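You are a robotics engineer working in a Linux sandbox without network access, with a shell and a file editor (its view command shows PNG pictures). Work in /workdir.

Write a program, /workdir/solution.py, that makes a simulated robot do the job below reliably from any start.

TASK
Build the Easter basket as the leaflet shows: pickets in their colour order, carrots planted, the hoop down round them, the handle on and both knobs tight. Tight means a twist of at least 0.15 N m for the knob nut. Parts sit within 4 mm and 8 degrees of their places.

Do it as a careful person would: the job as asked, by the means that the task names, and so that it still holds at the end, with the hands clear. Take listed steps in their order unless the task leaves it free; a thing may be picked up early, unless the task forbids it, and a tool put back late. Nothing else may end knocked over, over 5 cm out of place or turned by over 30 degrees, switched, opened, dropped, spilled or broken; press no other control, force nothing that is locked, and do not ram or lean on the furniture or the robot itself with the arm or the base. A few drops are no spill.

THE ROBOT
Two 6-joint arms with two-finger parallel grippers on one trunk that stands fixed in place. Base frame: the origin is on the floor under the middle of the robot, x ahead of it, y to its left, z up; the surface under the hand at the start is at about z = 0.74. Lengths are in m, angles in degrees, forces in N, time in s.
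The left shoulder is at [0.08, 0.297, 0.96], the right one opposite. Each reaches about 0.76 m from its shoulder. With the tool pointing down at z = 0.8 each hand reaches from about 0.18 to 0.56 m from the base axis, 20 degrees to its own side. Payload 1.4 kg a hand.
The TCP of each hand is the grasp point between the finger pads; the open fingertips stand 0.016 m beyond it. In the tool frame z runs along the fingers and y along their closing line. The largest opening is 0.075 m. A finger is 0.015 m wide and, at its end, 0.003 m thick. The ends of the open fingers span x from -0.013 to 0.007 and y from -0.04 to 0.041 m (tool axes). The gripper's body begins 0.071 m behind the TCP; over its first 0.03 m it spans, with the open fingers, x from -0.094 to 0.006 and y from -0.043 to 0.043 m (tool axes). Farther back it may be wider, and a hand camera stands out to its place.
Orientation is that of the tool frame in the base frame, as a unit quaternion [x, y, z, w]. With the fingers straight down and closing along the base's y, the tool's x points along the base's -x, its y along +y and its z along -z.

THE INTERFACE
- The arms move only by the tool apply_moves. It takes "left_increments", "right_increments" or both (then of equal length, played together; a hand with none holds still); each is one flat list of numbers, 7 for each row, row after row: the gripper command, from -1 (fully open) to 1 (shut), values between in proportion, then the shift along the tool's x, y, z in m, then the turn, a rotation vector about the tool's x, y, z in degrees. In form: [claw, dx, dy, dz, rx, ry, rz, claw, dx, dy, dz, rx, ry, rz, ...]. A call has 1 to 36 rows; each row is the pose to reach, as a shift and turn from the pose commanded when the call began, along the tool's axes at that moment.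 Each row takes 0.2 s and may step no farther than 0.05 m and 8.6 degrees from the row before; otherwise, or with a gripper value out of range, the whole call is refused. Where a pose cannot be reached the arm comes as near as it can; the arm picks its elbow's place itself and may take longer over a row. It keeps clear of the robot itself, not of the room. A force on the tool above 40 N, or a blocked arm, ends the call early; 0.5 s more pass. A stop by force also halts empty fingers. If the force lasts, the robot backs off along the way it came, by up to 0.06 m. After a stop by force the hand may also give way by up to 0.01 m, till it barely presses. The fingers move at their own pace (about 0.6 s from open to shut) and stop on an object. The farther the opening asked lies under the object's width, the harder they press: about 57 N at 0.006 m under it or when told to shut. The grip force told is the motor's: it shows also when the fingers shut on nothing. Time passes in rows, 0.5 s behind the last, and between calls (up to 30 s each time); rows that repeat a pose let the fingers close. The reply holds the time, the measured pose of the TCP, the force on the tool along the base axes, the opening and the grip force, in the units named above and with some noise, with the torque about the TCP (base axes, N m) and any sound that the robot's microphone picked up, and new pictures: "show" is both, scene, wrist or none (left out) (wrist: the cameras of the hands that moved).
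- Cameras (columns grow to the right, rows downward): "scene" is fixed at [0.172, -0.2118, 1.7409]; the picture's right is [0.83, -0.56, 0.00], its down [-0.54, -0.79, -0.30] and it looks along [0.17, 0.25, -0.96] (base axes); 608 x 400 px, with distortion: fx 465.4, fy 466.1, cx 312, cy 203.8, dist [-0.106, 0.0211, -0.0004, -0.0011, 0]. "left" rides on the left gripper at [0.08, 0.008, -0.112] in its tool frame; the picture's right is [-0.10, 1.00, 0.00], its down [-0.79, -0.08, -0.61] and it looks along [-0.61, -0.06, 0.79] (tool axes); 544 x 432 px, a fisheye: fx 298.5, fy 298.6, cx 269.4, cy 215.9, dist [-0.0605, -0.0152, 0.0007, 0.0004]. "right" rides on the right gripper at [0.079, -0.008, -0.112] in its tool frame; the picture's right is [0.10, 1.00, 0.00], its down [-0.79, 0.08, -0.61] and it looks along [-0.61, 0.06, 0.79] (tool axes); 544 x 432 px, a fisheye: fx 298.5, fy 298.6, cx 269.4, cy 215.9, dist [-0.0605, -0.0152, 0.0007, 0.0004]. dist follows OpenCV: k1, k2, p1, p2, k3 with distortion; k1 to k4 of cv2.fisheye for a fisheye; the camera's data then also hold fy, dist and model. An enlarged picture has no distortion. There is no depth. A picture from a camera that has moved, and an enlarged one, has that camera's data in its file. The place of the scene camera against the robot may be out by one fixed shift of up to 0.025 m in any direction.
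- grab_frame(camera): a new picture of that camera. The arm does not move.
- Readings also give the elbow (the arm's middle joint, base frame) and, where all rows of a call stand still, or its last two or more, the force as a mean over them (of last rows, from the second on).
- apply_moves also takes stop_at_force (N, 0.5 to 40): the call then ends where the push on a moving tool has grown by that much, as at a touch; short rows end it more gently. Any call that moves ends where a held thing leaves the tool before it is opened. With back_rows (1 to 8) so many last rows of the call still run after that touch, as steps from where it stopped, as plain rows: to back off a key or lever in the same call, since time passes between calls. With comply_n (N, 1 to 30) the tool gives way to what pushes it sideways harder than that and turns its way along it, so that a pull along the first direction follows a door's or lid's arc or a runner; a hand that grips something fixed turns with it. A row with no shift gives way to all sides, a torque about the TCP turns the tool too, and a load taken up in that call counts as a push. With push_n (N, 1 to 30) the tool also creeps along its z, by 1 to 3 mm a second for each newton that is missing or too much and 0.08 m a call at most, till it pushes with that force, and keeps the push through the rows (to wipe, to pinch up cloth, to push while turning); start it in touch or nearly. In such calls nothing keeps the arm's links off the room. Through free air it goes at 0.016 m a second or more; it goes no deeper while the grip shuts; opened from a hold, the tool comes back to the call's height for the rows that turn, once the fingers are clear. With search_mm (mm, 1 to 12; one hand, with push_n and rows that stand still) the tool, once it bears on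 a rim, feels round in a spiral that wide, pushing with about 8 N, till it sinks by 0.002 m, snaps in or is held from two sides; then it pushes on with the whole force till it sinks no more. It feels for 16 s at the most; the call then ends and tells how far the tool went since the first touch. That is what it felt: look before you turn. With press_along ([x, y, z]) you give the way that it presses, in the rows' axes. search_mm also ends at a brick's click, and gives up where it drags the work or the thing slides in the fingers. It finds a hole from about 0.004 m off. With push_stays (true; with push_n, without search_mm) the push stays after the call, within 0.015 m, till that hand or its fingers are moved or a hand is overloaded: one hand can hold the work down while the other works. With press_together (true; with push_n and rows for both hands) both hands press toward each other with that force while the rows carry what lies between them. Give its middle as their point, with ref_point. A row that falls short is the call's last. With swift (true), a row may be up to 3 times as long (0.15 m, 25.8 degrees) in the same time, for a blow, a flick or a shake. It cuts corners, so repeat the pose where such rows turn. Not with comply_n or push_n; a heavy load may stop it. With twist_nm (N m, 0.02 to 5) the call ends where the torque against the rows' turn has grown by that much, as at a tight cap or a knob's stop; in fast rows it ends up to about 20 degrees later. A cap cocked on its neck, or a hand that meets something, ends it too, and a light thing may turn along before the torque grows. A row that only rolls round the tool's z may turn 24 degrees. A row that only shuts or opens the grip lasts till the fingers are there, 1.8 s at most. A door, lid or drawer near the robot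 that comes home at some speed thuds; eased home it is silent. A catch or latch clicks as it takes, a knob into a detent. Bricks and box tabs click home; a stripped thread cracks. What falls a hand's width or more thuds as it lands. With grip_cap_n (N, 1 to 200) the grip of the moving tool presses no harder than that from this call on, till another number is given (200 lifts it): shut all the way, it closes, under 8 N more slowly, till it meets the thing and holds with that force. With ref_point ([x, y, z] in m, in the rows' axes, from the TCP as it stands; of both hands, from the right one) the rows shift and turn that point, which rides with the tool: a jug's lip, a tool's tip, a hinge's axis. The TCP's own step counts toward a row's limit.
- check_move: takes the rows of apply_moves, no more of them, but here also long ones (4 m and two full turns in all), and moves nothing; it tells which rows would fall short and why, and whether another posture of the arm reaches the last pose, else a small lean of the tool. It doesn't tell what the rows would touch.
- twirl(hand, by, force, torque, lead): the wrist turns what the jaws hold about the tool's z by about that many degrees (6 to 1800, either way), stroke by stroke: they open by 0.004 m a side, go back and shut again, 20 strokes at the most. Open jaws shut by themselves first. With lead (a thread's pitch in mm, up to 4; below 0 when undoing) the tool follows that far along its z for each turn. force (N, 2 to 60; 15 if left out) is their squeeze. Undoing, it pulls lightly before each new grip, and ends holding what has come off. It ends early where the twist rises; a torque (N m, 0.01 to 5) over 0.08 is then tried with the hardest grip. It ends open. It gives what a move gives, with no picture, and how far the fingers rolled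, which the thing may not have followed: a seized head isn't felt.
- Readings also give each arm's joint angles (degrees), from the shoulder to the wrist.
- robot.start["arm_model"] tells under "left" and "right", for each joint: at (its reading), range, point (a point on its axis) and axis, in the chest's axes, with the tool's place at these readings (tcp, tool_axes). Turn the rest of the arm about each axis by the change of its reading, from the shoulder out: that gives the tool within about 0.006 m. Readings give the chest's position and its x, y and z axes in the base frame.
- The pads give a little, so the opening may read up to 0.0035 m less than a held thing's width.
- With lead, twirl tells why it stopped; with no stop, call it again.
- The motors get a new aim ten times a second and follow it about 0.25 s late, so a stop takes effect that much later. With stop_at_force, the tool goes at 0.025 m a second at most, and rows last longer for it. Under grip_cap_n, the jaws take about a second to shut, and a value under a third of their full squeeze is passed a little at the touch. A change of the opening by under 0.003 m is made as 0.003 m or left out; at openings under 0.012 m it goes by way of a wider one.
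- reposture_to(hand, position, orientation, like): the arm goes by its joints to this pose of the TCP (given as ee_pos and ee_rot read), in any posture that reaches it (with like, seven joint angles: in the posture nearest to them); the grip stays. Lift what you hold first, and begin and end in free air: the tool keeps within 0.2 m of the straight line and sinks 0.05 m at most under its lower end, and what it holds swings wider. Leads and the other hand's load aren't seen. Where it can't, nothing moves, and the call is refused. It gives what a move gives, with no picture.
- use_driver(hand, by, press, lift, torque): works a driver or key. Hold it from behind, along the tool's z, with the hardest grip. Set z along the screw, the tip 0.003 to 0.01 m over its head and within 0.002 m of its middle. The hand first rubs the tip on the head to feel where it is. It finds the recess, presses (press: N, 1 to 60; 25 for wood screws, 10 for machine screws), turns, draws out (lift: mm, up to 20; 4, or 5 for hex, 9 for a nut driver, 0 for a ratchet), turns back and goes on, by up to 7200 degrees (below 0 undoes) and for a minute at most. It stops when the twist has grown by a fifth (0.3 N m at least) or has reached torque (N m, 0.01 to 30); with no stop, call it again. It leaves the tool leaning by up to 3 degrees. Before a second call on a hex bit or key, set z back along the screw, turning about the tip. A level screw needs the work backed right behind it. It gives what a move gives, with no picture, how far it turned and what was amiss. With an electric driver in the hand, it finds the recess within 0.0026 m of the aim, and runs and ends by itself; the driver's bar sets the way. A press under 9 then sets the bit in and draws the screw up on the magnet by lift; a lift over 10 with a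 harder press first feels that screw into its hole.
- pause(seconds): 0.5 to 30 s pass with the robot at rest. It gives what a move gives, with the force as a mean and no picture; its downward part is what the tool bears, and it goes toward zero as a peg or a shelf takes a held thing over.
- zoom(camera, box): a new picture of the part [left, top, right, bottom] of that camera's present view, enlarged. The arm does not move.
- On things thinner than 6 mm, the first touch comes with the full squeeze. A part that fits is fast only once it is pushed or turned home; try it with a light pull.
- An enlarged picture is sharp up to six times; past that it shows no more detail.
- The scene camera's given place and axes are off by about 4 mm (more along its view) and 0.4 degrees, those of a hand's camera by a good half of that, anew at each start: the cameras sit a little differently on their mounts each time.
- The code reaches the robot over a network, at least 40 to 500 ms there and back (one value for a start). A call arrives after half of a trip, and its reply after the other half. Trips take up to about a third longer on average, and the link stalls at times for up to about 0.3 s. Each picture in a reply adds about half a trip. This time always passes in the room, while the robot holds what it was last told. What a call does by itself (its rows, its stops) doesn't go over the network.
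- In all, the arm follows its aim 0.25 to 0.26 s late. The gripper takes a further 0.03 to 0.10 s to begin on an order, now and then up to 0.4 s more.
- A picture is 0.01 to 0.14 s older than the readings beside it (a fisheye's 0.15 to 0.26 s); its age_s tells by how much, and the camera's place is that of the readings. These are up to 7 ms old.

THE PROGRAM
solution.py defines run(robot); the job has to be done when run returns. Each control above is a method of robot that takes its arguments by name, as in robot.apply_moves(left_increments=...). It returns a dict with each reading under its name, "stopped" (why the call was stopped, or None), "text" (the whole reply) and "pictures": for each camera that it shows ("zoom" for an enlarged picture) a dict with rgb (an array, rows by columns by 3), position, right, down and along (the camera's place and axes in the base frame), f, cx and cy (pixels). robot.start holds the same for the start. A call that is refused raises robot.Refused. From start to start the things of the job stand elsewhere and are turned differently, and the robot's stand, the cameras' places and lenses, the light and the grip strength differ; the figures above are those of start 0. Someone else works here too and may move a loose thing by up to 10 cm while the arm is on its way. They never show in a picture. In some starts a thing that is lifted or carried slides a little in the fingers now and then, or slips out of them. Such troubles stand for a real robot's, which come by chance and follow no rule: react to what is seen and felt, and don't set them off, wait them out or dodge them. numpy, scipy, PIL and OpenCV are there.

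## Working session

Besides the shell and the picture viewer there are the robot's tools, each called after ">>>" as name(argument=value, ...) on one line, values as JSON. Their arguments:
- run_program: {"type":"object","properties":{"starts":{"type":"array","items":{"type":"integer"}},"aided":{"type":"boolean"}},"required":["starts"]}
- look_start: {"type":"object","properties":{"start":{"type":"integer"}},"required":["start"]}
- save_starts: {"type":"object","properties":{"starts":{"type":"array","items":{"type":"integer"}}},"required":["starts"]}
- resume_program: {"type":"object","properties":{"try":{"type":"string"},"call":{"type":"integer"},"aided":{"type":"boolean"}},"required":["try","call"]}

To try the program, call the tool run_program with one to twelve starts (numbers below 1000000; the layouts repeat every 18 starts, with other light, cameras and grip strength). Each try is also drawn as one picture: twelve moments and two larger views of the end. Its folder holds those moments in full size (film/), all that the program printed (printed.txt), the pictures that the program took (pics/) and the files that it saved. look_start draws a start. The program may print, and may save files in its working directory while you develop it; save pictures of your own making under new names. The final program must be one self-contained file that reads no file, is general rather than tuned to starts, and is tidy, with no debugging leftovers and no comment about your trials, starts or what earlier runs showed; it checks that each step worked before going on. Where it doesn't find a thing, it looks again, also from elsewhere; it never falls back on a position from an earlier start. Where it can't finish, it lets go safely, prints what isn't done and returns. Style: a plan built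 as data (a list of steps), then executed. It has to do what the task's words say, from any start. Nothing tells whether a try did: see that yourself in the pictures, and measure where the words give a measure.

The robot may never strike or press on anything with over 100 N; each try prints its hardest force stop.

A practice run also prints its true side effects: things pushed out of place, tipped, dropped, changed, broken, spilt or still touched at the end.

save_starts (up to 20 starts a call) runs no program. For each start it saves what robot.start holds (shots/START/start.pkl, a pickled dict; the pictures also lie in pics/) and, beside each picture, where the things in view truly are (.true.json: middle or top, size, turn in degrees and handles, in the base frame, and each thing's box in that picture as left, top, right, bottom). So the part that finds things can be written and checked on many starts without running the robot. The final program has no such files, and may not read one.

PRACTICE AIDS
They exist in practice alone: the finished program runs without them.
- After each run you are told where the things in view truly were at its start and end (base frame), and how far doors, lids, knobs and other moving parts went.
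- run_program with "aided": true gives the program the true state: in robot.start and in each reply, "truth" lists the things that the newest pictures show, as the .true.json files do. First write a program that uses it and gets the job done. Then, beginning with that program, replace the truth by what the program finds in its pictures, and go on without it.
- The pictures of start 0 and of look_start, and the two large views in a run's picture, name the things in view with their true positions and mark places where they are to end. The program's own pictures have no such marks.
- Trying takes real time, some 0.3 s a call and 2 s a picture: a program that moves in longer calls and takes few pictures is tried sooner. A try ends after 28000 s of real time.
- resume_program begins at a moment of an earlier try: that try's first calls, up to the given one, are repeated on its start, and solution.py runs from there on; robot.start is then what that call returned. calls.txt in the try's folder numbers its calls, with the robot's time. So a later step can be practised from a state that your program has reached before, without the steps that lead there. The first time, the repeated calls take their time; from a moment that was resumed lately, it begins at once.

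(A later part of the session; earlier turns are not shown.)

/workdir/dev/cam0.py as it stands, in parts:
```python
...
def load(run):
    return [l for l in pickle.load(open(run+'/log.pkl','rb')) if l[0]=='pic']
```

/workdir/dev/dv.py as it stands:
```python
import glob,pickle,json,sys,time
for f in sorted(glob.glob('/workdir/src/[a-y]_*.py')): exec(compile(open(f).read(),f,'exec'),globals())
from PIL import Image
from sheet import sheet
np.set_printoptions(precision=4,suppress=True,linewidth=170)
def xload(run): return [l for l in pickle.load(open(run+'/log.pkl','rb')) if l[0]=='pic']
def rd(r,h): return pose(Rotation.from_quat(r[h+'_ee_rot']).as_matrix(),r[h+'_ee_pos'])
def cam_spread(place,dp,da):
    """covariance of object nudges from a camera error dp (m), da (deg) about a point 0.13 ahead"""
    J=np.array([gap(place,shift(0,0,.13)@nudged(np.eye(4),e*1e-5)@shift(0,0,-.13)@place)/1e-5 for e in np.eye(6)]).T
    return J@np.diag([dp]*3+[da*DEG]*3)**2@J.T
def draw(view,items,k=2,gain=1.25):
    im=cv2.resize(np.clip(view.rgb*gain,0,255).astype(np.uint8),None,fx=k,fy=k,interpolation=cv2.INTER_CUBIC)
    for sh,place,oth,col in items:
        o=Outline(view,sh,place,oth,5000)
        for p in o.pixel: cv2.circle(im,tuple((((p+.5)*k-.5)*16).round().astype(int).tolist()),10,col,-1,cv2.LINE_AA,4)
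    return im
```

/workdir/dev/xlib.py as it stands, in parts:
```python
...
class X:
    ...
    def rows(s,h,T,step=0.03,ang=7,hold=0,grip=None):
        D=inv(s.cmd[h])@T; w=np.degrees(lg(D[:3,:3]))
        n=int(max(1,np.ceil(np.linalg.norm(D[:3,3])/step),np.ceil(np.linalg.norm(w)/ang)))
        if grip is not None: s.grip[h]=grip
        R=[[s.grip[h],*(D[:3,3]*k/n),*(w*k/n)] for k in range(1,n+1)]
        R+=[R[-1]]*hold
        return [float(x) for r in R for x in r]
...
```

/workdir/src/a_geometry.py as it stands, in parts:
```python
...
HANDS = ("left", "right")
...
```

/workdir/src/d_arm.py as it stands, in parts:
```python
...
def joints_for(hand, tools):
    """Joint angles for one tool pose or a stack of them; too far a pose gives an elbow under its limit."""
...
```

```bash
cd /workdir && ls runs/007_start0/pics | head -100 | tr '\n' ' '; ls runs/005_start0/pics | tr '\n' ' '; ls runs/004_start0/pics | tr '\n' ' '; cat sheet.py; python3 - <<'E'
import json,glob
for s in range(18):
    T={}
    for f in glob.glob(f'shots/{s}/pics/*.true.json'):
        for t in json.load(open(f))['things']:
            T[(t['name'],tuple(t['centre']))]=t
    def g(n): return [t for k,t in T.items() if n in k[0]]
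    import numpy as np
    b=g('base');h=g('hoop');ha=g('handle');p=g('picket');c=g('carrot');n=g('nut')
    f=lambda t:'(%.2f,%.2f,%d)'%(*t['centre'][:2],t['yaw'])
    print(s,'B',[f(t) for t in b],'H',[f(t) for t in h],'Ha',[f(t) for t in ha],'P',np.mean([t['centre'][:2] for t in p],0).round(2),len(p),p[0]['yaw'],'C',np.mean([t['centre'][:2] for t in c],0).round(2) if c else None,len(c),c[0]['yaw'] if c else None,'N',[t['centre'][:2] for t in n])
E
```

```text
000_left.json 000_left.png 000_right.json 000_right.png 000_scene.json 000_scene.png 004_zoom.json 004_zoom.png 007_zoom.json 007_zoom.png 009_zoom.json 009_zoom.png 012_zoom.json 012_zoom.png 014_zoom.json 014_zoom.png 017_zoom.json 017_zoom.png 020_zoom.json 020_zoom.png 022_zoom.json 022_zoom.png 025_zoom.json 025_zoom.png 027_zoom.json 027_zoom.png 030_zoom.json 030_zoom.png 032_zoom.json 032_zoom.png 035_zoom.json 035_zoom.png 037_zoom.json 037_zoom.png 040_zoom.json 040_zoom.png 043_zoom.json 043_zoom.png 046_zoom.json 046_zoom.png 049_zoom.json 049_zoom.png 053_zoom.json 053_zoom.png 056_zoom.json 056_zoom.png 060_zoom.json 060_zoom.png 064_zoom.json 064_zoom.png 067_zoom.json 067_zoom.png 069_zoom.json 069_zoom.png 072_zoom.json 072_zoom.png 074_zoom.json 074_zoom.png 077_zoom.json 077_zoom.png 081_zoom.json 081_zoom.png 084_zoom.json 084_zoom.png 086_zoom.json 086_zoom.png 089_zoom.json 089_zoom.png 091_zoom.json 091_zoom.png 093_zoom.json 093_zoom.png 096_zoom.json 096_zoom.png 098_zoom.json 098_zoom.png 100_zoom.json 100_zoom.png 104_zoom.json 104_zoom.png 107_zoom.json 107_zoom.png 110_zoom.json 110_zoom.png 114_zoom.json 114_zoom.png 000_left.json 000_left.png 000_right.json 000_right.png 000_scene.json 000_scene.png 006_zoom.json 006_zoom.png 007_zoom.json 007_zoom.png 010_zoom.json 010_zoom.png 011_zoom.json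 011_zoom.png 013_zoom.json 013_zoom.png 014_zoom.json 014_zoom.png 017_zoom.json 017_zoom.png 018_zoom.json 018_zoom.png 020_zoom.json 020_zoom.png 021_zoom.json 021_zoom.png 022_left.json 022_left.png 025_zoom.json 025_zoom.png 027_zoom.json 027_zoom.png 031_right.json 031_right.png 032_zoom.json 032_zoom.png 038_right.json 038_right.png 039_zoom.json 039_zoom.png 000_left.json 000_left.png 000_right.json 000_right.png 000_scene.json 000_scene.png 003_right.json 003_right.png 004_zoom.json 004_zoom.png 005_zoom.json 005_zoom.png 008_right.json 008_right.png 009_zoom.json 009_zoom.png 013_right.json 013_right.png 014_zoom.json 014_zoom.png 015_zoom.json 015_zoom.png 018_right.json 018_right.png 019_zoom.json 019_zoom.png 021_right.json 021_right.png 022_zoom.json 022_zoom.png 026_scene.json 026_scene.png 027_zoom.json 027_zoom.png 028_zoom.json 028_zoom.png 029_zoom.json 029_zoom.png 031_left.json 031_left.png 032_zoom.json 032_zoom.png 035_left.json 035_left.png 036_zoom.json 036_zoom.png 038_left.json 038_left.png 039_zoom.json 039_zoom.png import sys
from PIL import Image, ImageDraw
def sheet(paths,out,cols,scale=1.0,labels=None):
    ims=[Image.open(p).convert('RGB') if isinstance(p,str) else Image.fromarray(p) for p in paths]
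    w=int(max(i.width for i in ims)*scale);h=int(max(i.height for i in ims)*scale)
    rows=(len(ims)+cols-1)//cols
    S=Image.new('RGB',(w*cols,h*rows))
    for k,i in enumerate(ims):
        i=i.resize((int(i.width*scale),int(i.height*scale)),Image.LANCZOS)
        ImageDraw.Draw(i).text((3,3),labels[k] if labels else (paths[k][-40:] if isinstance(paths[k],str) else str(k)),fill=(255,255,0))
        S.paste(i,((k%cols)*w,(k//cols)*h))
    S.save(out)
if __name__=='__main__':
    sheet(sys.argv[4:],sys.argv[1],int(sys.argv[2]),float(sys.argv[3]))
0 B ['(0.50,-0.02,167)'] H ['(0.49,-0.21,-142)'] Ha ['(0.33,-0.06,73)'] P [0.45 0.27] 8 -92.0 C [0.26 0.17] 3 -96.0 N [[0.299, -0.285], [0.382, 0.107]]
1 B ['(0.45,-0.08,-141)'] H ['(0.46,-0.27,-11)'] Ha ['(0.29,-0.09,-88)'] P [0.45 0.17] 8 -95.0 C [0.27 0.1 ] 3 -92.0 N [[0.236, -0.224], [0.351, -0.377]]
2 B ['(0.41,-0.08,100)'] H ['(0.45,-0.30,-171)'] Ha ['(0.22,-0.13,66)'] P [0.49 0.15] 8 -83.0 C [0.21 0.1 ] 3 -86.0 N [[0.537, -0.027], [0.241, -0.36]]
3 B ['(0.43,-0.06,-88)'] H ['(0.46,-0.30,125)'] Ha ['(0.21,0.22,-89)'] P [0.44 0.12] 8 -99.0 C [0.26 0.01] 3 -95.0 N [[0.529, -0.163], [0.226, -0.172]]
4 B ['(0.55,0.06,-81)'] H ['(0.45,-0.17,72)'] Ha ['(0.42,0.10,-91)'] P [0.54 0.27] 8 -89.0 C [0.35 0.21] 3 -100.0 N [[0.638, -0.08], [0.334, 0.047]]
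5 B ['(0.41,0.04,169)'] H ['(0.46,-0.19,99)'] Ha ['(0.22,-0.12,104)'] P [0.39 0.2 ] 8 -91.0 C [0.25 0.2 ] 3 -92.0 N [[0.272, 0.023], [0.349, -0.157]]
6 B ['(0.53,-0.02,-105)'] H ['(0.48,-0.28,-12)'] Ha ['(0.43,-0.39,-2)'] P [0.51 0.18] 8 -92.0 C [0.36 0.05] 3 -99.0 N [[0.343, -0.17], [0.409, -0.085]]
7 B ['(0.48,0.04,-24)'] H ['(0.49,-0.18,121)'] Ha ['(0.28,-0.07,-104)'] P [0.47 0.21] 8 -87.0 C [0.3  0.15] 3 -68.0 N [[0.291, -0.225], [0.361, -0.146]]
8 B ['(0.49,0.01,77)'] H ['(0.45,-0.22,96)'] Ha ['(0.36,-0.05,-92)'] P [0.49 0.23] 8 -90.0 C [0.36 0.17] 3 -90.0 N [[0.285, 0.11], [0.304, -0.141]]
9 B ['(0.55,0.00,164)'] H ['(0.59,-0.24,77)'] Ha ['(0.39,-0.02,-96)'] P [0.57 0.2 ] 8 -93.0 C [0.37 0.18] 3 -105.0 N [[0.412, -0.232], [0.294, -0.177]]
10 B ['(0.55,0.05,-57)'] H ['(0.57,-0.20,50)'] Ha ['(0.39,-0.00,73)'] P [0.58 0.26] 8 -105.0 C [0.37 0.25] 3 -83.0 N [[0.307, -0.196], [0.411, -0.13]]
11 B ['(0.52,0.03,-166)'] H ['(0.47,-0.18,111)'] Ha ['(0.33,-0.18,94)'] P [0.52 0.19] 8 -82.0 C [0.36 0.2 ] 3 -90.0 N [[0.618, -0.199], [0.311, 0.076]]
12 B ['(0.46,-0.12,148)'] H ['(0.44,-0.35,74)'] Ha ['(0.32,-0.31,-94)'] P [0.46 0.06] 8 -90.0 C [ 0.3  -0.01] 3 -97.0 N [[0.308, -0.15], [0.255, -0.262]]
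13 B ['(0.51,0.09,90)'] H ['(0.30,-0.02,81)'] Ha ['(0.19,-0.05,-83)'] P [0.41 0.32] 8 -80.0 C [0.25 0.28] 3 -102.0 N [[0.376, 0.152], [0.417, -0.166]]
14 B ['(0.45,-0.03,117)'] H ['(0.45,-0.26,90)'] Ha ['(0.30,-0.11,-100)'] P [0.44 0.19] 8 -109.0 C [0.27 0.17] 3 -105.0 N [[0.207, -0.291], [0.293, 0.042]]
15 B ['(0.45,-0.05,-29)'] H ['(0.44,-0.24,11)'] Ha ['(0.25,-0.15,-122)'] P [0.49 0.17] 8 -88.0 C [0.29 0.15] 3 -83.0 N [[0.266, -0.286], [0.266, -0.334]]
16 B ['(0.56,-0.04,-68)'] H ['(0.56,-0.27,149)'] Ha ['(0.43,0.10,-102)'] P [0.56 0.17] 8 -87.0 C [0.35 0.13] 3 -100.0 N [[0.35, -0.1], [0.296, -0.238]]
17 B ['(0.54,0.13,168)'] H ['(0.50,-0.16,0)'] Ha ['(0.30,0.04,-94)'] P [0.54 0.28] 8 -98.0 C [0.36 0.17] 3 -87.0 N [[0.299, -0.124], [0.622, -0.01]]
```

```bash
cd /workdir && python3 sheet.py v/a.png 4 0.9 runs/004_start0/pics/003_right.png runs/004_start0/pics/008_right.png runs/004_start0/pics/013_right.png runs/004_start0/pics/018_right.png runs/004_start0/pics/031_left.png runs/004_start0/pics/035_left.png runs/005_start0/pics/022_left.png runs/005_start0/pics/031_right.png runs/005_start0/pics/032_zoom.png runs/005_start0/pics/039_zoom.png runs/005_start0/pics/025_zoom.png runs/004_start0/pics/022_zoom.png
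```

```text
(no output)
```

View /workdir/v/a.png

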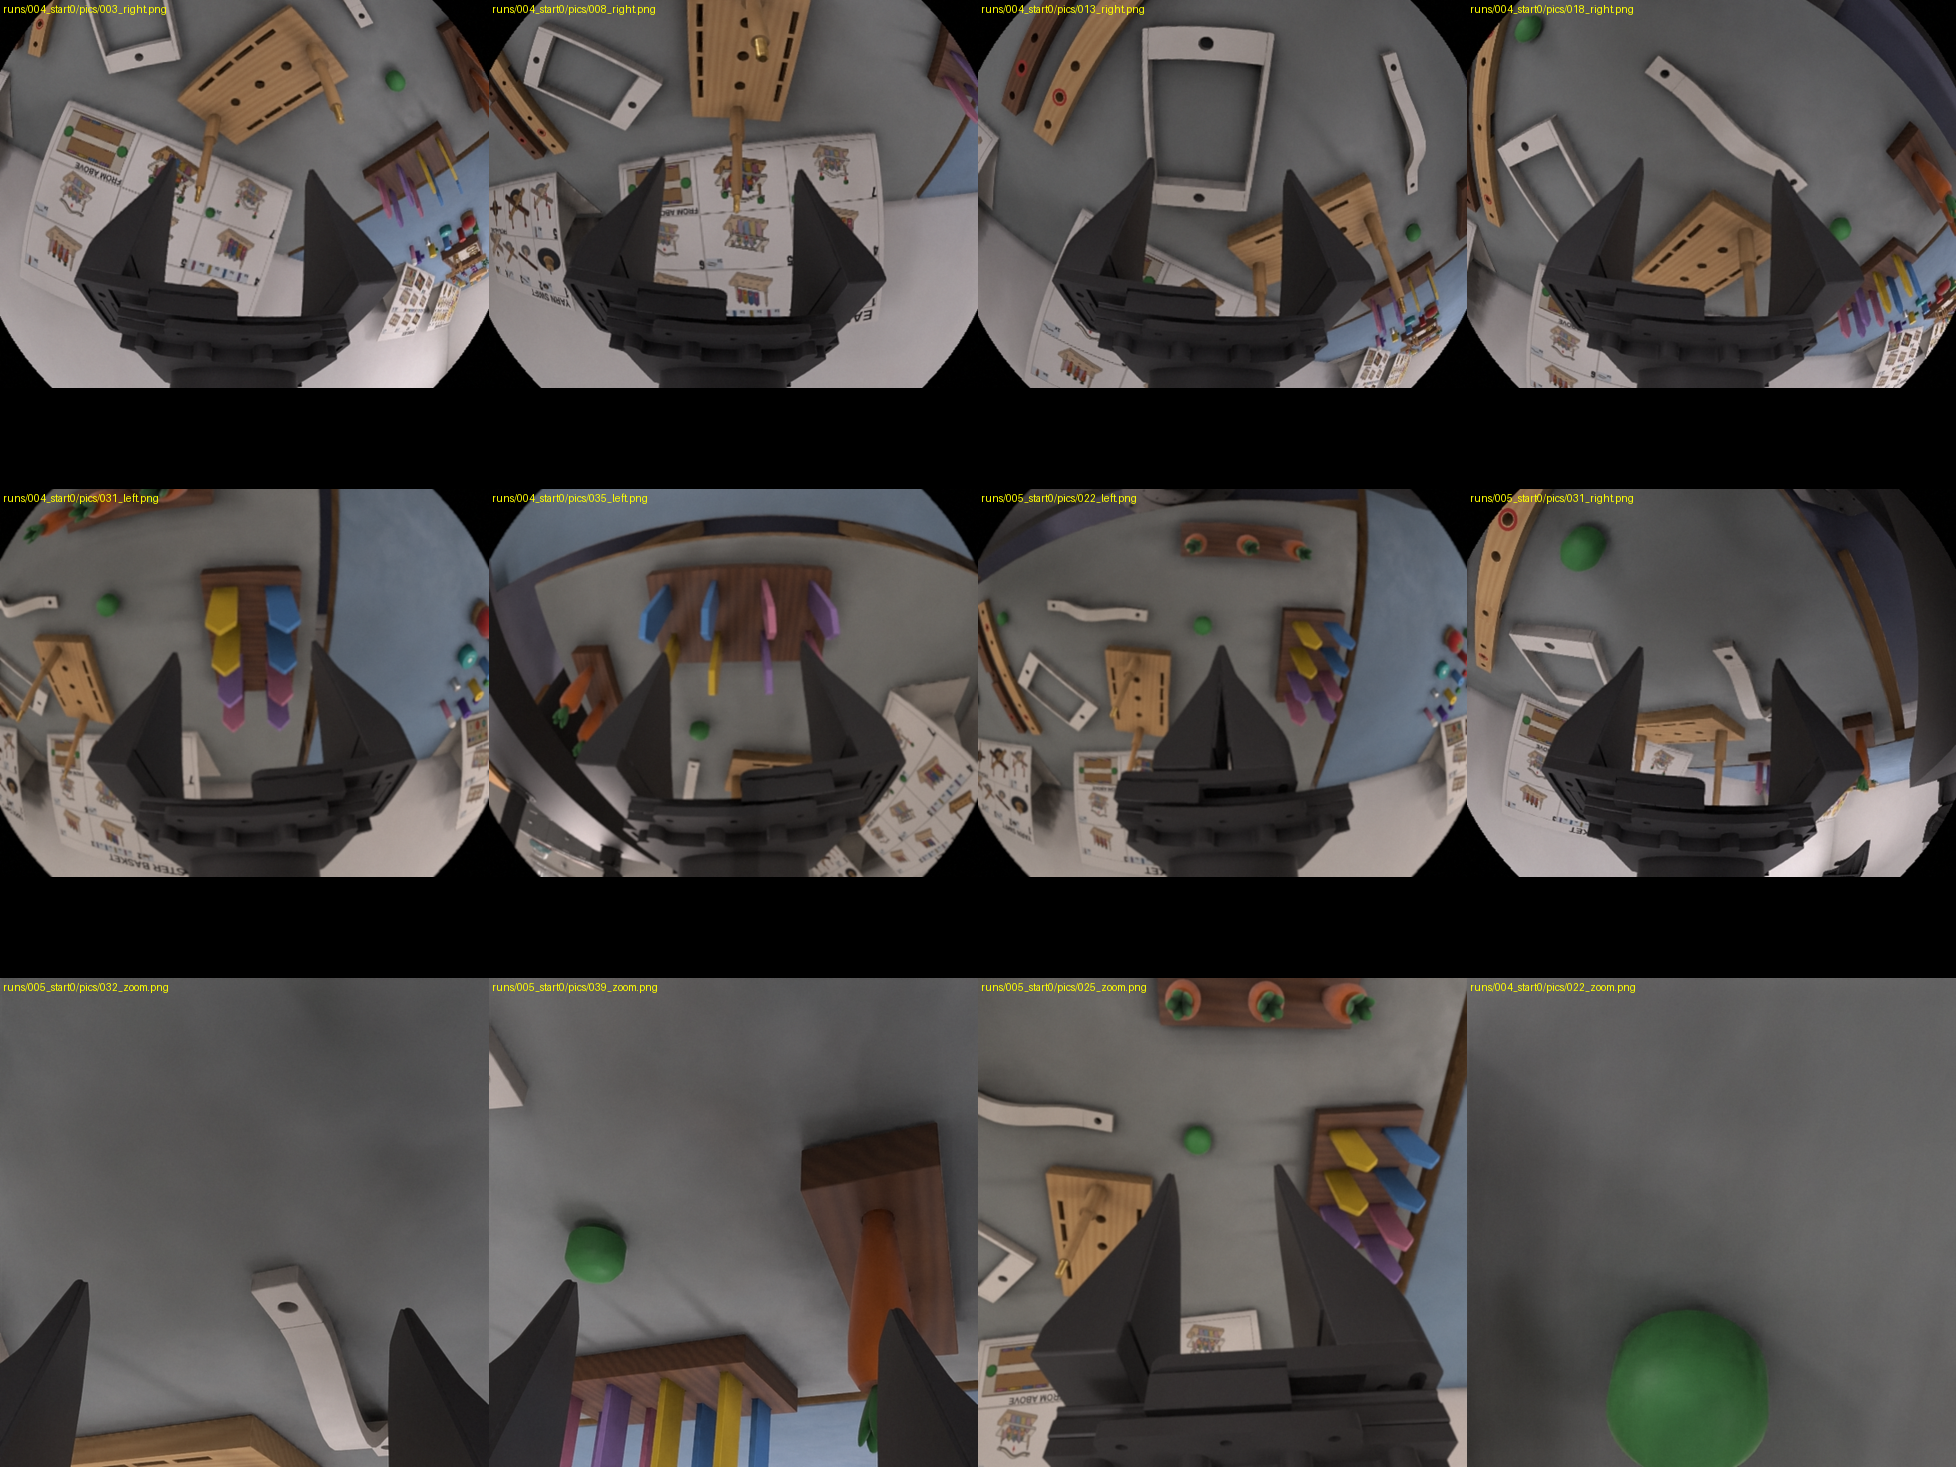

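```bash
cd /workdir && cat runs/007_start0/pics/004_zoom.json; echo; cat runs/007_start0/pics/000_left.json; echo; timeout 500 python3 dev/c4.py 2>&1 | grep -A1 "'base'\]" | cut -c1-900; head -12 runs/007_start0/calls.txt | cut -c1-250
```

```text
{"position": [0.2809, 0.0533, 1.0276], "right": [0.5078, 0.7761, 0.3741], "down": [0.2127, -0.5337, 0.8185], "along": [0.8348, -0.3361, -0.436], "f": 596.6, "cx": 381.4, "cy": 564.9, "age_s": 0.238}
{"position": [0.2237, 0.2626, 1.0752], "right": [0.098, 0.9952, 0.0076], "down": [0.7794, -0.0815, 0.6212], "along": [0.6188, -0.0549, -0.7836], "f": 298.5, "cx": 269.4, "cy": 215.9, "fy": 298.6, "dist": [-0.0605, -0.0152, 0.0007, 0.0004], "model": "fisheye", "age_s": 0.236}
0 left ['off', 'back', 'sag', 'mount', 'toolrot', 'armrot', 'worldrot', 'scale', 'base'] rms [0.26 0.29 0.3  0.04 0.07 0.06]
    {'off': [0.3, -0.01, -1.63, 2.42, -1.5, 1.23], 'back': [0.17, 0.09, 0.01, 0.02, 0.08, 0.03], 'sag': [0.0, 0.1, 0.24, 0.58, 0.09, -0.0], 'mount': [-0.39, 0.06, 1.72, -0.04, -0.14, -0.03], 'toolrot': [0.16, 0.19, 0.88], 'armrot': [0.46, 1.09, -0.03], 'worldrot': [-0.38, -1.21, -0.03], 'scale': [-0.29, -0.45, 0.16, 0.42, -0.51, -0.04], 'base': [7.16, 1.96, 1.83, 4.35, -4.23, 0.03]}
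--
0 right ['off', 'back', 'sag', 'mount', 'toolrot', 'armrot', 'worldrot', 'scale', 'base'] rms [0.27 0.21 0.4  0.13 0.11 0.04]
    {'off': [0.22, 0.83, 0.97, 0.0, -1.47, -0.9], 'back': [0.16, 0.08, 0.12, 0.09, 0.09, 0.05], 'sag': [-0.0, 0.04, -0.37, 0.26, -0.01, 0.0], 'mount': [0.2, 0.13, -1.34, -0.03, 0.1, 0.04], 'toolrot': [-0.04, 0.14, 1.19], 'armrot': [0.19, -1.38, 0.08], 'worldrot': [-0.3, -0.86, 0.08], 'scale': [0.4, -0.35, -0.18, -0.42, 0.19, 0.04], 'base': [-5.3, 2.79, 2.06, -4.93, -2.21, 0.02]}
--
7 left ['off', 'back', 'sag', 'mount', 'toolrot', 'armrot', 'worldrot', 'scale', 'base'] rms [0.26 0.3  0.35 0.06 0.06 0.08]
    {'off': [0.03, 0.72, -1.83, 2.56, 0.08, 0.81], 'back': [0.17, 0.07, 0.0, 0.01, 0.04, 0.06], 'sag': [0.0, -0.07, 0.49, 0.24, 0.1, 0.0], 'mount': [-0.54, -0.58, 0.52, 0.18, -0.17, -0.0], 'toolrot': [-0.16, 0.03, -0.27], 'armrot': [-0.36, 0.99, -0.09], 'worldrot': [-0.31, -0.76, -0.09], 'scale': [-0.19, 0.87, 0.13, 0.25, -0.5, 0.01], 'base': [12.2, 1.9, 1.84, 3.65, -2.98, 0.0]}
--
7 right ['off', 'back', 'sag', 'mount', 'toolrot', 'armrot', 'worldrot', 'scale', 'base'] rms [0.35 0.38 0.35 0.11 0.1  0.11]
    {'off': [-1.31, -0.2, -0.93, -0.05, 3.99, 0.3], 'back': [0.14, 0.06, 0.02, 0.03, 0.08, 0.02], 'sag': [-0.0, 0.08, -0.17, -0.1, 0.07, 0.0], 'mount': [0.05, -0.19, 2.17, 0.06, 0.07, 0.07], 'toolrot': [0.0, -0.13, 0.19], 'armrot': [0.18, -1.2, 0.24], 'worldrot': [0.05, -1.2, 0.24], 'scale': [0.59, 0.06, -0.5, -1.55, -0.91, 0.07], 'base': [-11.29, -1.51, 1.14, -2.45, -0.62, -0.13]}
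1 5.2 s apply_moves
2 8.7 s apply_moves
3 8.9 s zoom
4 13.2 s apply_moves
5 13.4 s zoom
6 15.9 s apply_moves
7 16.2 s zoom
8 20.7 s apply_moves
9 20.9 s zoom
10 23.0 s apply_moves
11 23.3 s zoom
12 29.1 s apply_moves
```

```bash
cd /workdir && cat > dev/d1.py <<'E'
from dv import *
for s in (0,7):
    L=[l for l in pickle.load(open(f'runs/007_start{s}/log.pkl','rb')) if l[0]=='go']
    for h in HANDS:
        prev=None;rows=[]
        for l in L:
            if l[1]!=h:continue
            q=joints_for(h,rd(l[3],h));c=joints_for(h,l[2])
            if prev is not None: rows.append(np.r_[q-prev,c-q,q])
            prev=q
        R=np.array(rows)
        print(s,h)
        for j in range(6):
            p=R[R[:,j]>1,6+j];n=R[R[:,j]<-1,6+j]
            print('  J%d  + %.2f±%.2f  - %.2f±%.2f'%(j+1,p.mean(),p.std(),n.mean(),n.std()))
print(L[5][3]['text'])
E
python3 dev/d1.py
```

```text
0 left
  J1  + 0.27±0.10  - -0.27±0.12
  J2  + 0.54±0.19  - -0.72±0.26
  J3  + 0.31±0.38  - -0.49±0.34
  J4  + 0.45±0.26  - -0.51±0.23
  J5  + 0.44±0.19  - -0.47±0.13
  J6  + 0.35±0.15  - -0.35±0.13
0 right
  J1  + 0.28±0.16  - -0.24±0.14
  J2  + 0.66±0.21  - -0.89±0.27
  J3  + 0.25±0.44  - -0.31±0.48
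  J4  + 0.32±0.26  - -0.52±0.29
  J5  + 0.62±0.10  - -0.56±0.14
  J6  + 0.35±0.19  - -0.46±0.15
7 left
  J1  + 0.30±0.12  - -0.27±0.15
  J2  + 0.70±0.12  - -0.70±0.23
  J3  + 0.18±0.29  - -0.50±0.23
  J4  + 0.70±0.19  - -0.58±0.27
  J5  + 0.48±0.14  - -0.43±0.15
  J6  + 0.45±0.14  - -0.39±0.20
7 right
  J1  + 0.16±0.08  - -0.20±0.07
  J2  + 0.78±0.27  - -0.82±0.18
  J3  + 0.21±0.45  - -0.73±0.50
  J4  + 0.61±0.29  - -0.41±0.39
  J5  + 0.51±0.14  - -0.44±0.14
  J6  + 0.41±0.16  - -0.57±0.12
clock: 23.6
left_ee_pos: [0.4221, 0.0563, 0.957]
left_ee_rot: [-0.546, 0.826, -0.106, 0.09]
left_force: [0.4, -0.8, -0.1]
left_moment: [0.05, 0.06, -0.04]
left_width: 0.075
left_grip_force: 0.1
left_joint angles: [29.6, 20.9, 0.0, 86.8, 56.8, 93.7, 96.0]
left_elbow: [0.1591, 0.2441, 1.207]
right_ee_pos: [0.2525, -0.4514, 0.9989]
right_ee_rot: [0.26, 0.966, -0.005, 0.002]
right_force: [1.7, 0.4, 0.1]
right_moment: [-0.05, -0.01, -0.05]
right_width: 0.075
right_grip_force: 0.0
right_joint angles: [-36.7, 3.3, 0.0, 96.9, 79.4, 90.5, -6.5]
right_elbow: [0.0882, -0.321, 1.2239]
left joints allow a turn about the tool's z of: [220.0, -20.0]
chest position: [-0.0001, 0.0001, 0.96]
chest axes: [[1.0, 0.0, 0.0], [0.0, 1.0, 0.0], [0.0, 0.0, 1.0]]
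```

```bash
cd /workdir && python3 - <<'E'
import pickle,numpy as np
S=pickle.load(open('shots/0/start.pkl','rb'))
print(S.keys())
print(S['text'][-1500:])
for h in('left',):
    for j in S['arm_model'][h]['joints'] if 'joints' in S['arm_model'][h] else S['arm_model'][h]: print(j)
E
cat dev/e3.py; grep -v '^$' runs/005_start0/printed.txt | head -70 | cut -c1-200
```

```text
dict_keys(['stopped', 'text', 'clock', 'left_ee_pos', 'left_ee_rot', 'left_force', 'left_moment', 'left_width', 'left_grip_force', 'left_joint angles', 'left_elbow', 'right_ee_pos', 'right_ee_rot', 'right_force', 'right_moment', 'right_width', 'right_grip_force', 'right_joint angles', 'right_elbow', 'chest position', 'chest axes', 'pictures', 'arm_model'])
clock: 0.0
left_ee_pos: [0.304, 0.2549, 0.9653]
left_ee_rot: [0.0, 1.0, 0.003, 0.005]
left_force: [-0.4, 0.5, 0.0]
left_moment: [0.02, 0.01, 0.0]
left_width: 0.075
left_grip_force: 0.1
left_joint angles: [9.1, 3.8, 0.0, 103.9, 71.7, 90.4, 9.1]
left_elbow: [0.097, 0.294, 1.2231]
right_ee_pos: [0.2688, -0.0453, 0.9657]
right_ee_rot: [-0.002, 1.0, 0.007, 0.001]
right_force: [0.0, 0.1, -0.3]
right_moment: [0.03, 0.03, 0.0]
right_width: 0.075
right_grip_force: 0.2
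right_joint angles: [45.0, 18.6, 0.0, 86.1, 74.7, 89.5, 44.8]
right_elbow: [0.1341, -0.2258, 1.2102]
chest position: [-0.0001, -0.0001, 0.96]
chest axes: [[1.0, -0.0002, 0.0], [0.0002, 1.0, 0.0], [0.0, 0.0, 1.0]]
at
range
point
axis
slides
tcp
tool_axes
def look(pos,tgt,roll=0):
    pass
def run(robot):
    t0=time.time()
    x=X(robot)
    def fullbox(): return [120,66,420,366]
    # left gripper in front of right camera, several rolls
    x.go('right',tool([0.28,-0.2,1.0],45))
    x.go('left',tool([0.30,0.12,1.0],-30),step=0.02)
    x.go('right',tool([0.27,-0.08,1.02],70,35),step=0.02)
    for yaw in (-90,-45,0,45):
        x.go('left',tool([0.30,0.13,1.0],yaw),step=0.02,hold=2,grip=-1)
        x.pic('right',fullbox(),tag='grip%d'%yaw)
        x.pic('scene',[200,20,330,150],tag='grip%d'%yaw)
    x.go('left',tool([0.30,0.13,1.0],0),step=0.02,hold=4,grip=1)
    x.pic('right',fullbox(),tag='shut');x.pic('left',fullbox(),tag='shut');x.pic('left',tag='shut')
    x.go('left',tool([0.30,0.13,1.0],0),step=0.02,hold=4,grip=0)
    x.pic('left',fullbox(),tag='half')
    x.go('left',tool([0.28,0.42,1.0],0),step=0.03,grip=-1)
    x.pic('left',fullbox(),tag='open')
    x.go('right',tool([0.27,-0.2,0.95],45,10),step=0.02)
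    # low side views
    x.go('right',tool([0.27,-0.2,0.80],45,25),step=0.02,hold=2)
    x.pic('right',tag='side');x.pic('right',[170,60,370,260],tag='side')
    x.go('right',tool([0.27,-0.2,0.95],45,10),step=0.02)
    x.go('right',tool([0.30,0.02,0.95],80,10),step=0.02)
    x.go('right',tool([0.27,0.03,0.85],60,30),step=0.02,hold=2)
    x.pic('right',tag='side');x.pic('right',[170,60,370,260],tag='side')
    print(time.time()-t0)
    x.save()
 r t2.1 cmd [ 0.28 -0.2   1.  ] err mm [ 2.5  6.3 -1.4] deg [ 0.3 -0.1  0. ] F [2.1, 3.1, 0.2] w 0.075 
 l t4.2 cmd [0.3  0.12 1.  ] err mm [-0.6  1.1 -1.9] deg [-0.6 -0.3  0.5] F [-3.2, 2.6, -2.2] w 0.075 
 r t6.4 cmd [ 0.27 -0.08  1.02] err mm [ 1.1 -2.6 -1. ] deg [-0.6  0.4 -0.8] F [2.7, -0.4, 2.9] w 0.075 
 l t9.3 cmd [0.3  0.13 1.  ] err mm [ 0.9  0.9 -1.1] deg [0.2 0.4 0.8] F [2.8, -1.1, 1.7] w 0.075 
 l t12.6 cmd [0.3  0.13 1.  ] err mm [-1.6 -0.4  0.1] deg [-0.2 -0.2 -0.5] F [-2.6, 1.7, -0.5] w 0.075 
 l t15.9 cmd [0.3  0.13 1.  ] err mm [ 1.6 -2.  -2.2] deg [ 0.2  0.2 -0.8] F [1.9, -1.7, 0.3] w 0.075 
 l t19.2 cmd [0.3  0.13 1.  ] err mm [ 0.9 -0.8 -1.4] deg [ 0.3  0.4 -0.6] F [1.9, -1.5, 0.4] w 0.075 
 l t22.9 cmd [0.3  0.13 1.  ] err mm [ 0.4  0.8 -0.3] deg [-0.1 -0.3  0.8] F [-1.6, 2.4, -1.1] w 0.0 
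 l t26.1 cmd [0.3  0.13 1.  ] err mm [ 0.7  0.1 -0.3] deg [-0.1 -0.2  0.3] F [-0.2, 0.7, -1.0] w 0.038 
 l t29.2 cmd [0.28 0.42 1.  ] err mm [-3.2  0.4  1.3] deg [0.9 0.2 0.1] F [-3.4, -2.1, -1.5] w 0.075 
 r t31.8 cmd [ 0.27 -0.2   0.95] err mm [2.3 4.2 4.8] deg [ 0.7 -1.1  0.6] F [-0.5, 0.6, 0.9] w 0.075 
 r t34.5 cmd [ 0.27 -0.2   0.8 ] err mm [0.8 0.4 1.9] deg [-0.5 -0.  -0.5] F [0.1, 1.0, 1.3] w 0.075 
 r t37.6 cmd [ 0.27 -0.2   0.95] err mm [-0.2 -0.8 -0.9] deg [ 0.3 -0.1  0.3] F [-2.1, -1.4, -2.3] w 0.075 
 r t40.8 cmd [0.3  0.02 0.95] err mm [ 1.6 -1.5 -0.8] deg [ 0.4 -0.8 -0.8] F [-3.1, -5.0, -0.8] w 0.075 
 r t43.1 cmd [0.27 0.03 0.85] err mm [-1.6 -1.6 -2.7] deg [-0.8  1.2  0.2] F [1.2, 2.5, -1.0] w 0.075 
41.677664041519165
```

```bash
cd /workdir && python3 sheet.py v/a.png 3 1.0 runs/007_start0/pics/040_zoom.png runs/007_start0/pics/043_zoom.png runs/007_start7/pics/043_zoom.png runs/007_start7/pics/040_zoom.png runs/004_start0/pics/027_zoom.png runs/007_start0/film/$(ls runs/007_start0/film | head -3 | tail -1) ; ls runs/007_start0/film runs/007_start7/pics | tr '\n' ' '
```

```text
runs/007_start0/film: 00_0s.png 01_13s.png 02_29s.png 03_51s.png 04_63s.png 05_75s.png 06_86s.png 07_102s.png 08_124s.png 09_149s.png 10_166s.png 11_177s.png  runs/007_start7/pics: 000_left.json 000_left.png 000_right.json 000_right.png 000_scene.json 000_scene.png 004_zoom.json 004_zoom.png 006_zoom.json 006_zoom.png 009_zoom.json 009_zoom.png 011_zoom.json 011_zoom.png 014_zoom.json 014_zoom.png 017_zoom.json 017_zoom.png 019_zoom.json 019_zoom.png 022_zoom.json 022_zoom.png 025_zoom.json 025_zoom.png 028_zoom.json 028_zoom.png 030_zoom.json 030_zoom.png 033_zoom.json 033_zoom.png 036_zoom.json 036_zoom.png 039_zoom.json 039_zoom.png 041_zoom.json 041_zoom.png 044_zoom.json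 044_zoom.png 046_zoom.json 046_zoom.png 050_zoom.json 050_zoom.png 053_zoom.json 053_zoom.png 057_zoom.json 057_zoom.png 060_zoom.json 060_zoom.png 064_zoom.json 064_zoom.png 069_zoom.json 069_zoom.png 071_zoom.json 071_zoom.png 073_zoom.json 073_zoom.png 076_zoom.json 076_zoom.png 078_zoom.json 078_zoom.png 081_zoom.json 081_zoom.png 083_zoom.json 083_zoom.png 087_zoom.json 087_zoom.png 090_zoom.json 090_zoom.png 092_zoom.json 092_zoom.png 094_zoom.json 094_zoom.png 097_zoom.json 097_zoom.png 099_zoom.json 099_zoom.png 103_zoom.json 103_zoom.png 108_zoom.json 108_zoom.png 111_zoom.json 111_zoom.png 114_zoom.json 114_zoom.png 117_zoom.json 117_zoom.png Traceback (most recent call last):
  File "/workdir/sheet.py", line 14, in <module>
    sheet(sys.argv[4:],sys.argv[1],int(sys.argv[2]),float(sys.argv[3]))
    ~~~~~^^^^^^^^^^^^^^^^^^^^^^^^^^^^^^^^^^^^^^^^^^^^^^^^^^^^^^^^^^^^^^
  File "/workdir/sheet.py", line 4, in sheet
    ims=[Image.open(p).convert('RGB') if isinstance(p,str) else Image.fromarray(p) for p in paths]
         ~~~~~~~~~~^^^
    fp = builtins.open(filename, "rb")
FileNotFoundError: [Errno 2] No such file or directory: 'runs/007_start7/pics/043_zoom.png'
```

```bash
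cd /workdir && python3 sheet.py v/a.png 3 1.0 runs/007_start0/pics/040_zoom.png runs/007_start0/pics/043_zoom.png runs/007_start7/pics/044_zoom.png runs/007_start7/pics/041_zoom.png runs/004_start0/pics/027_zoom.png runs/007_start0/film/02_29s.png
```

```text
(no output)
```

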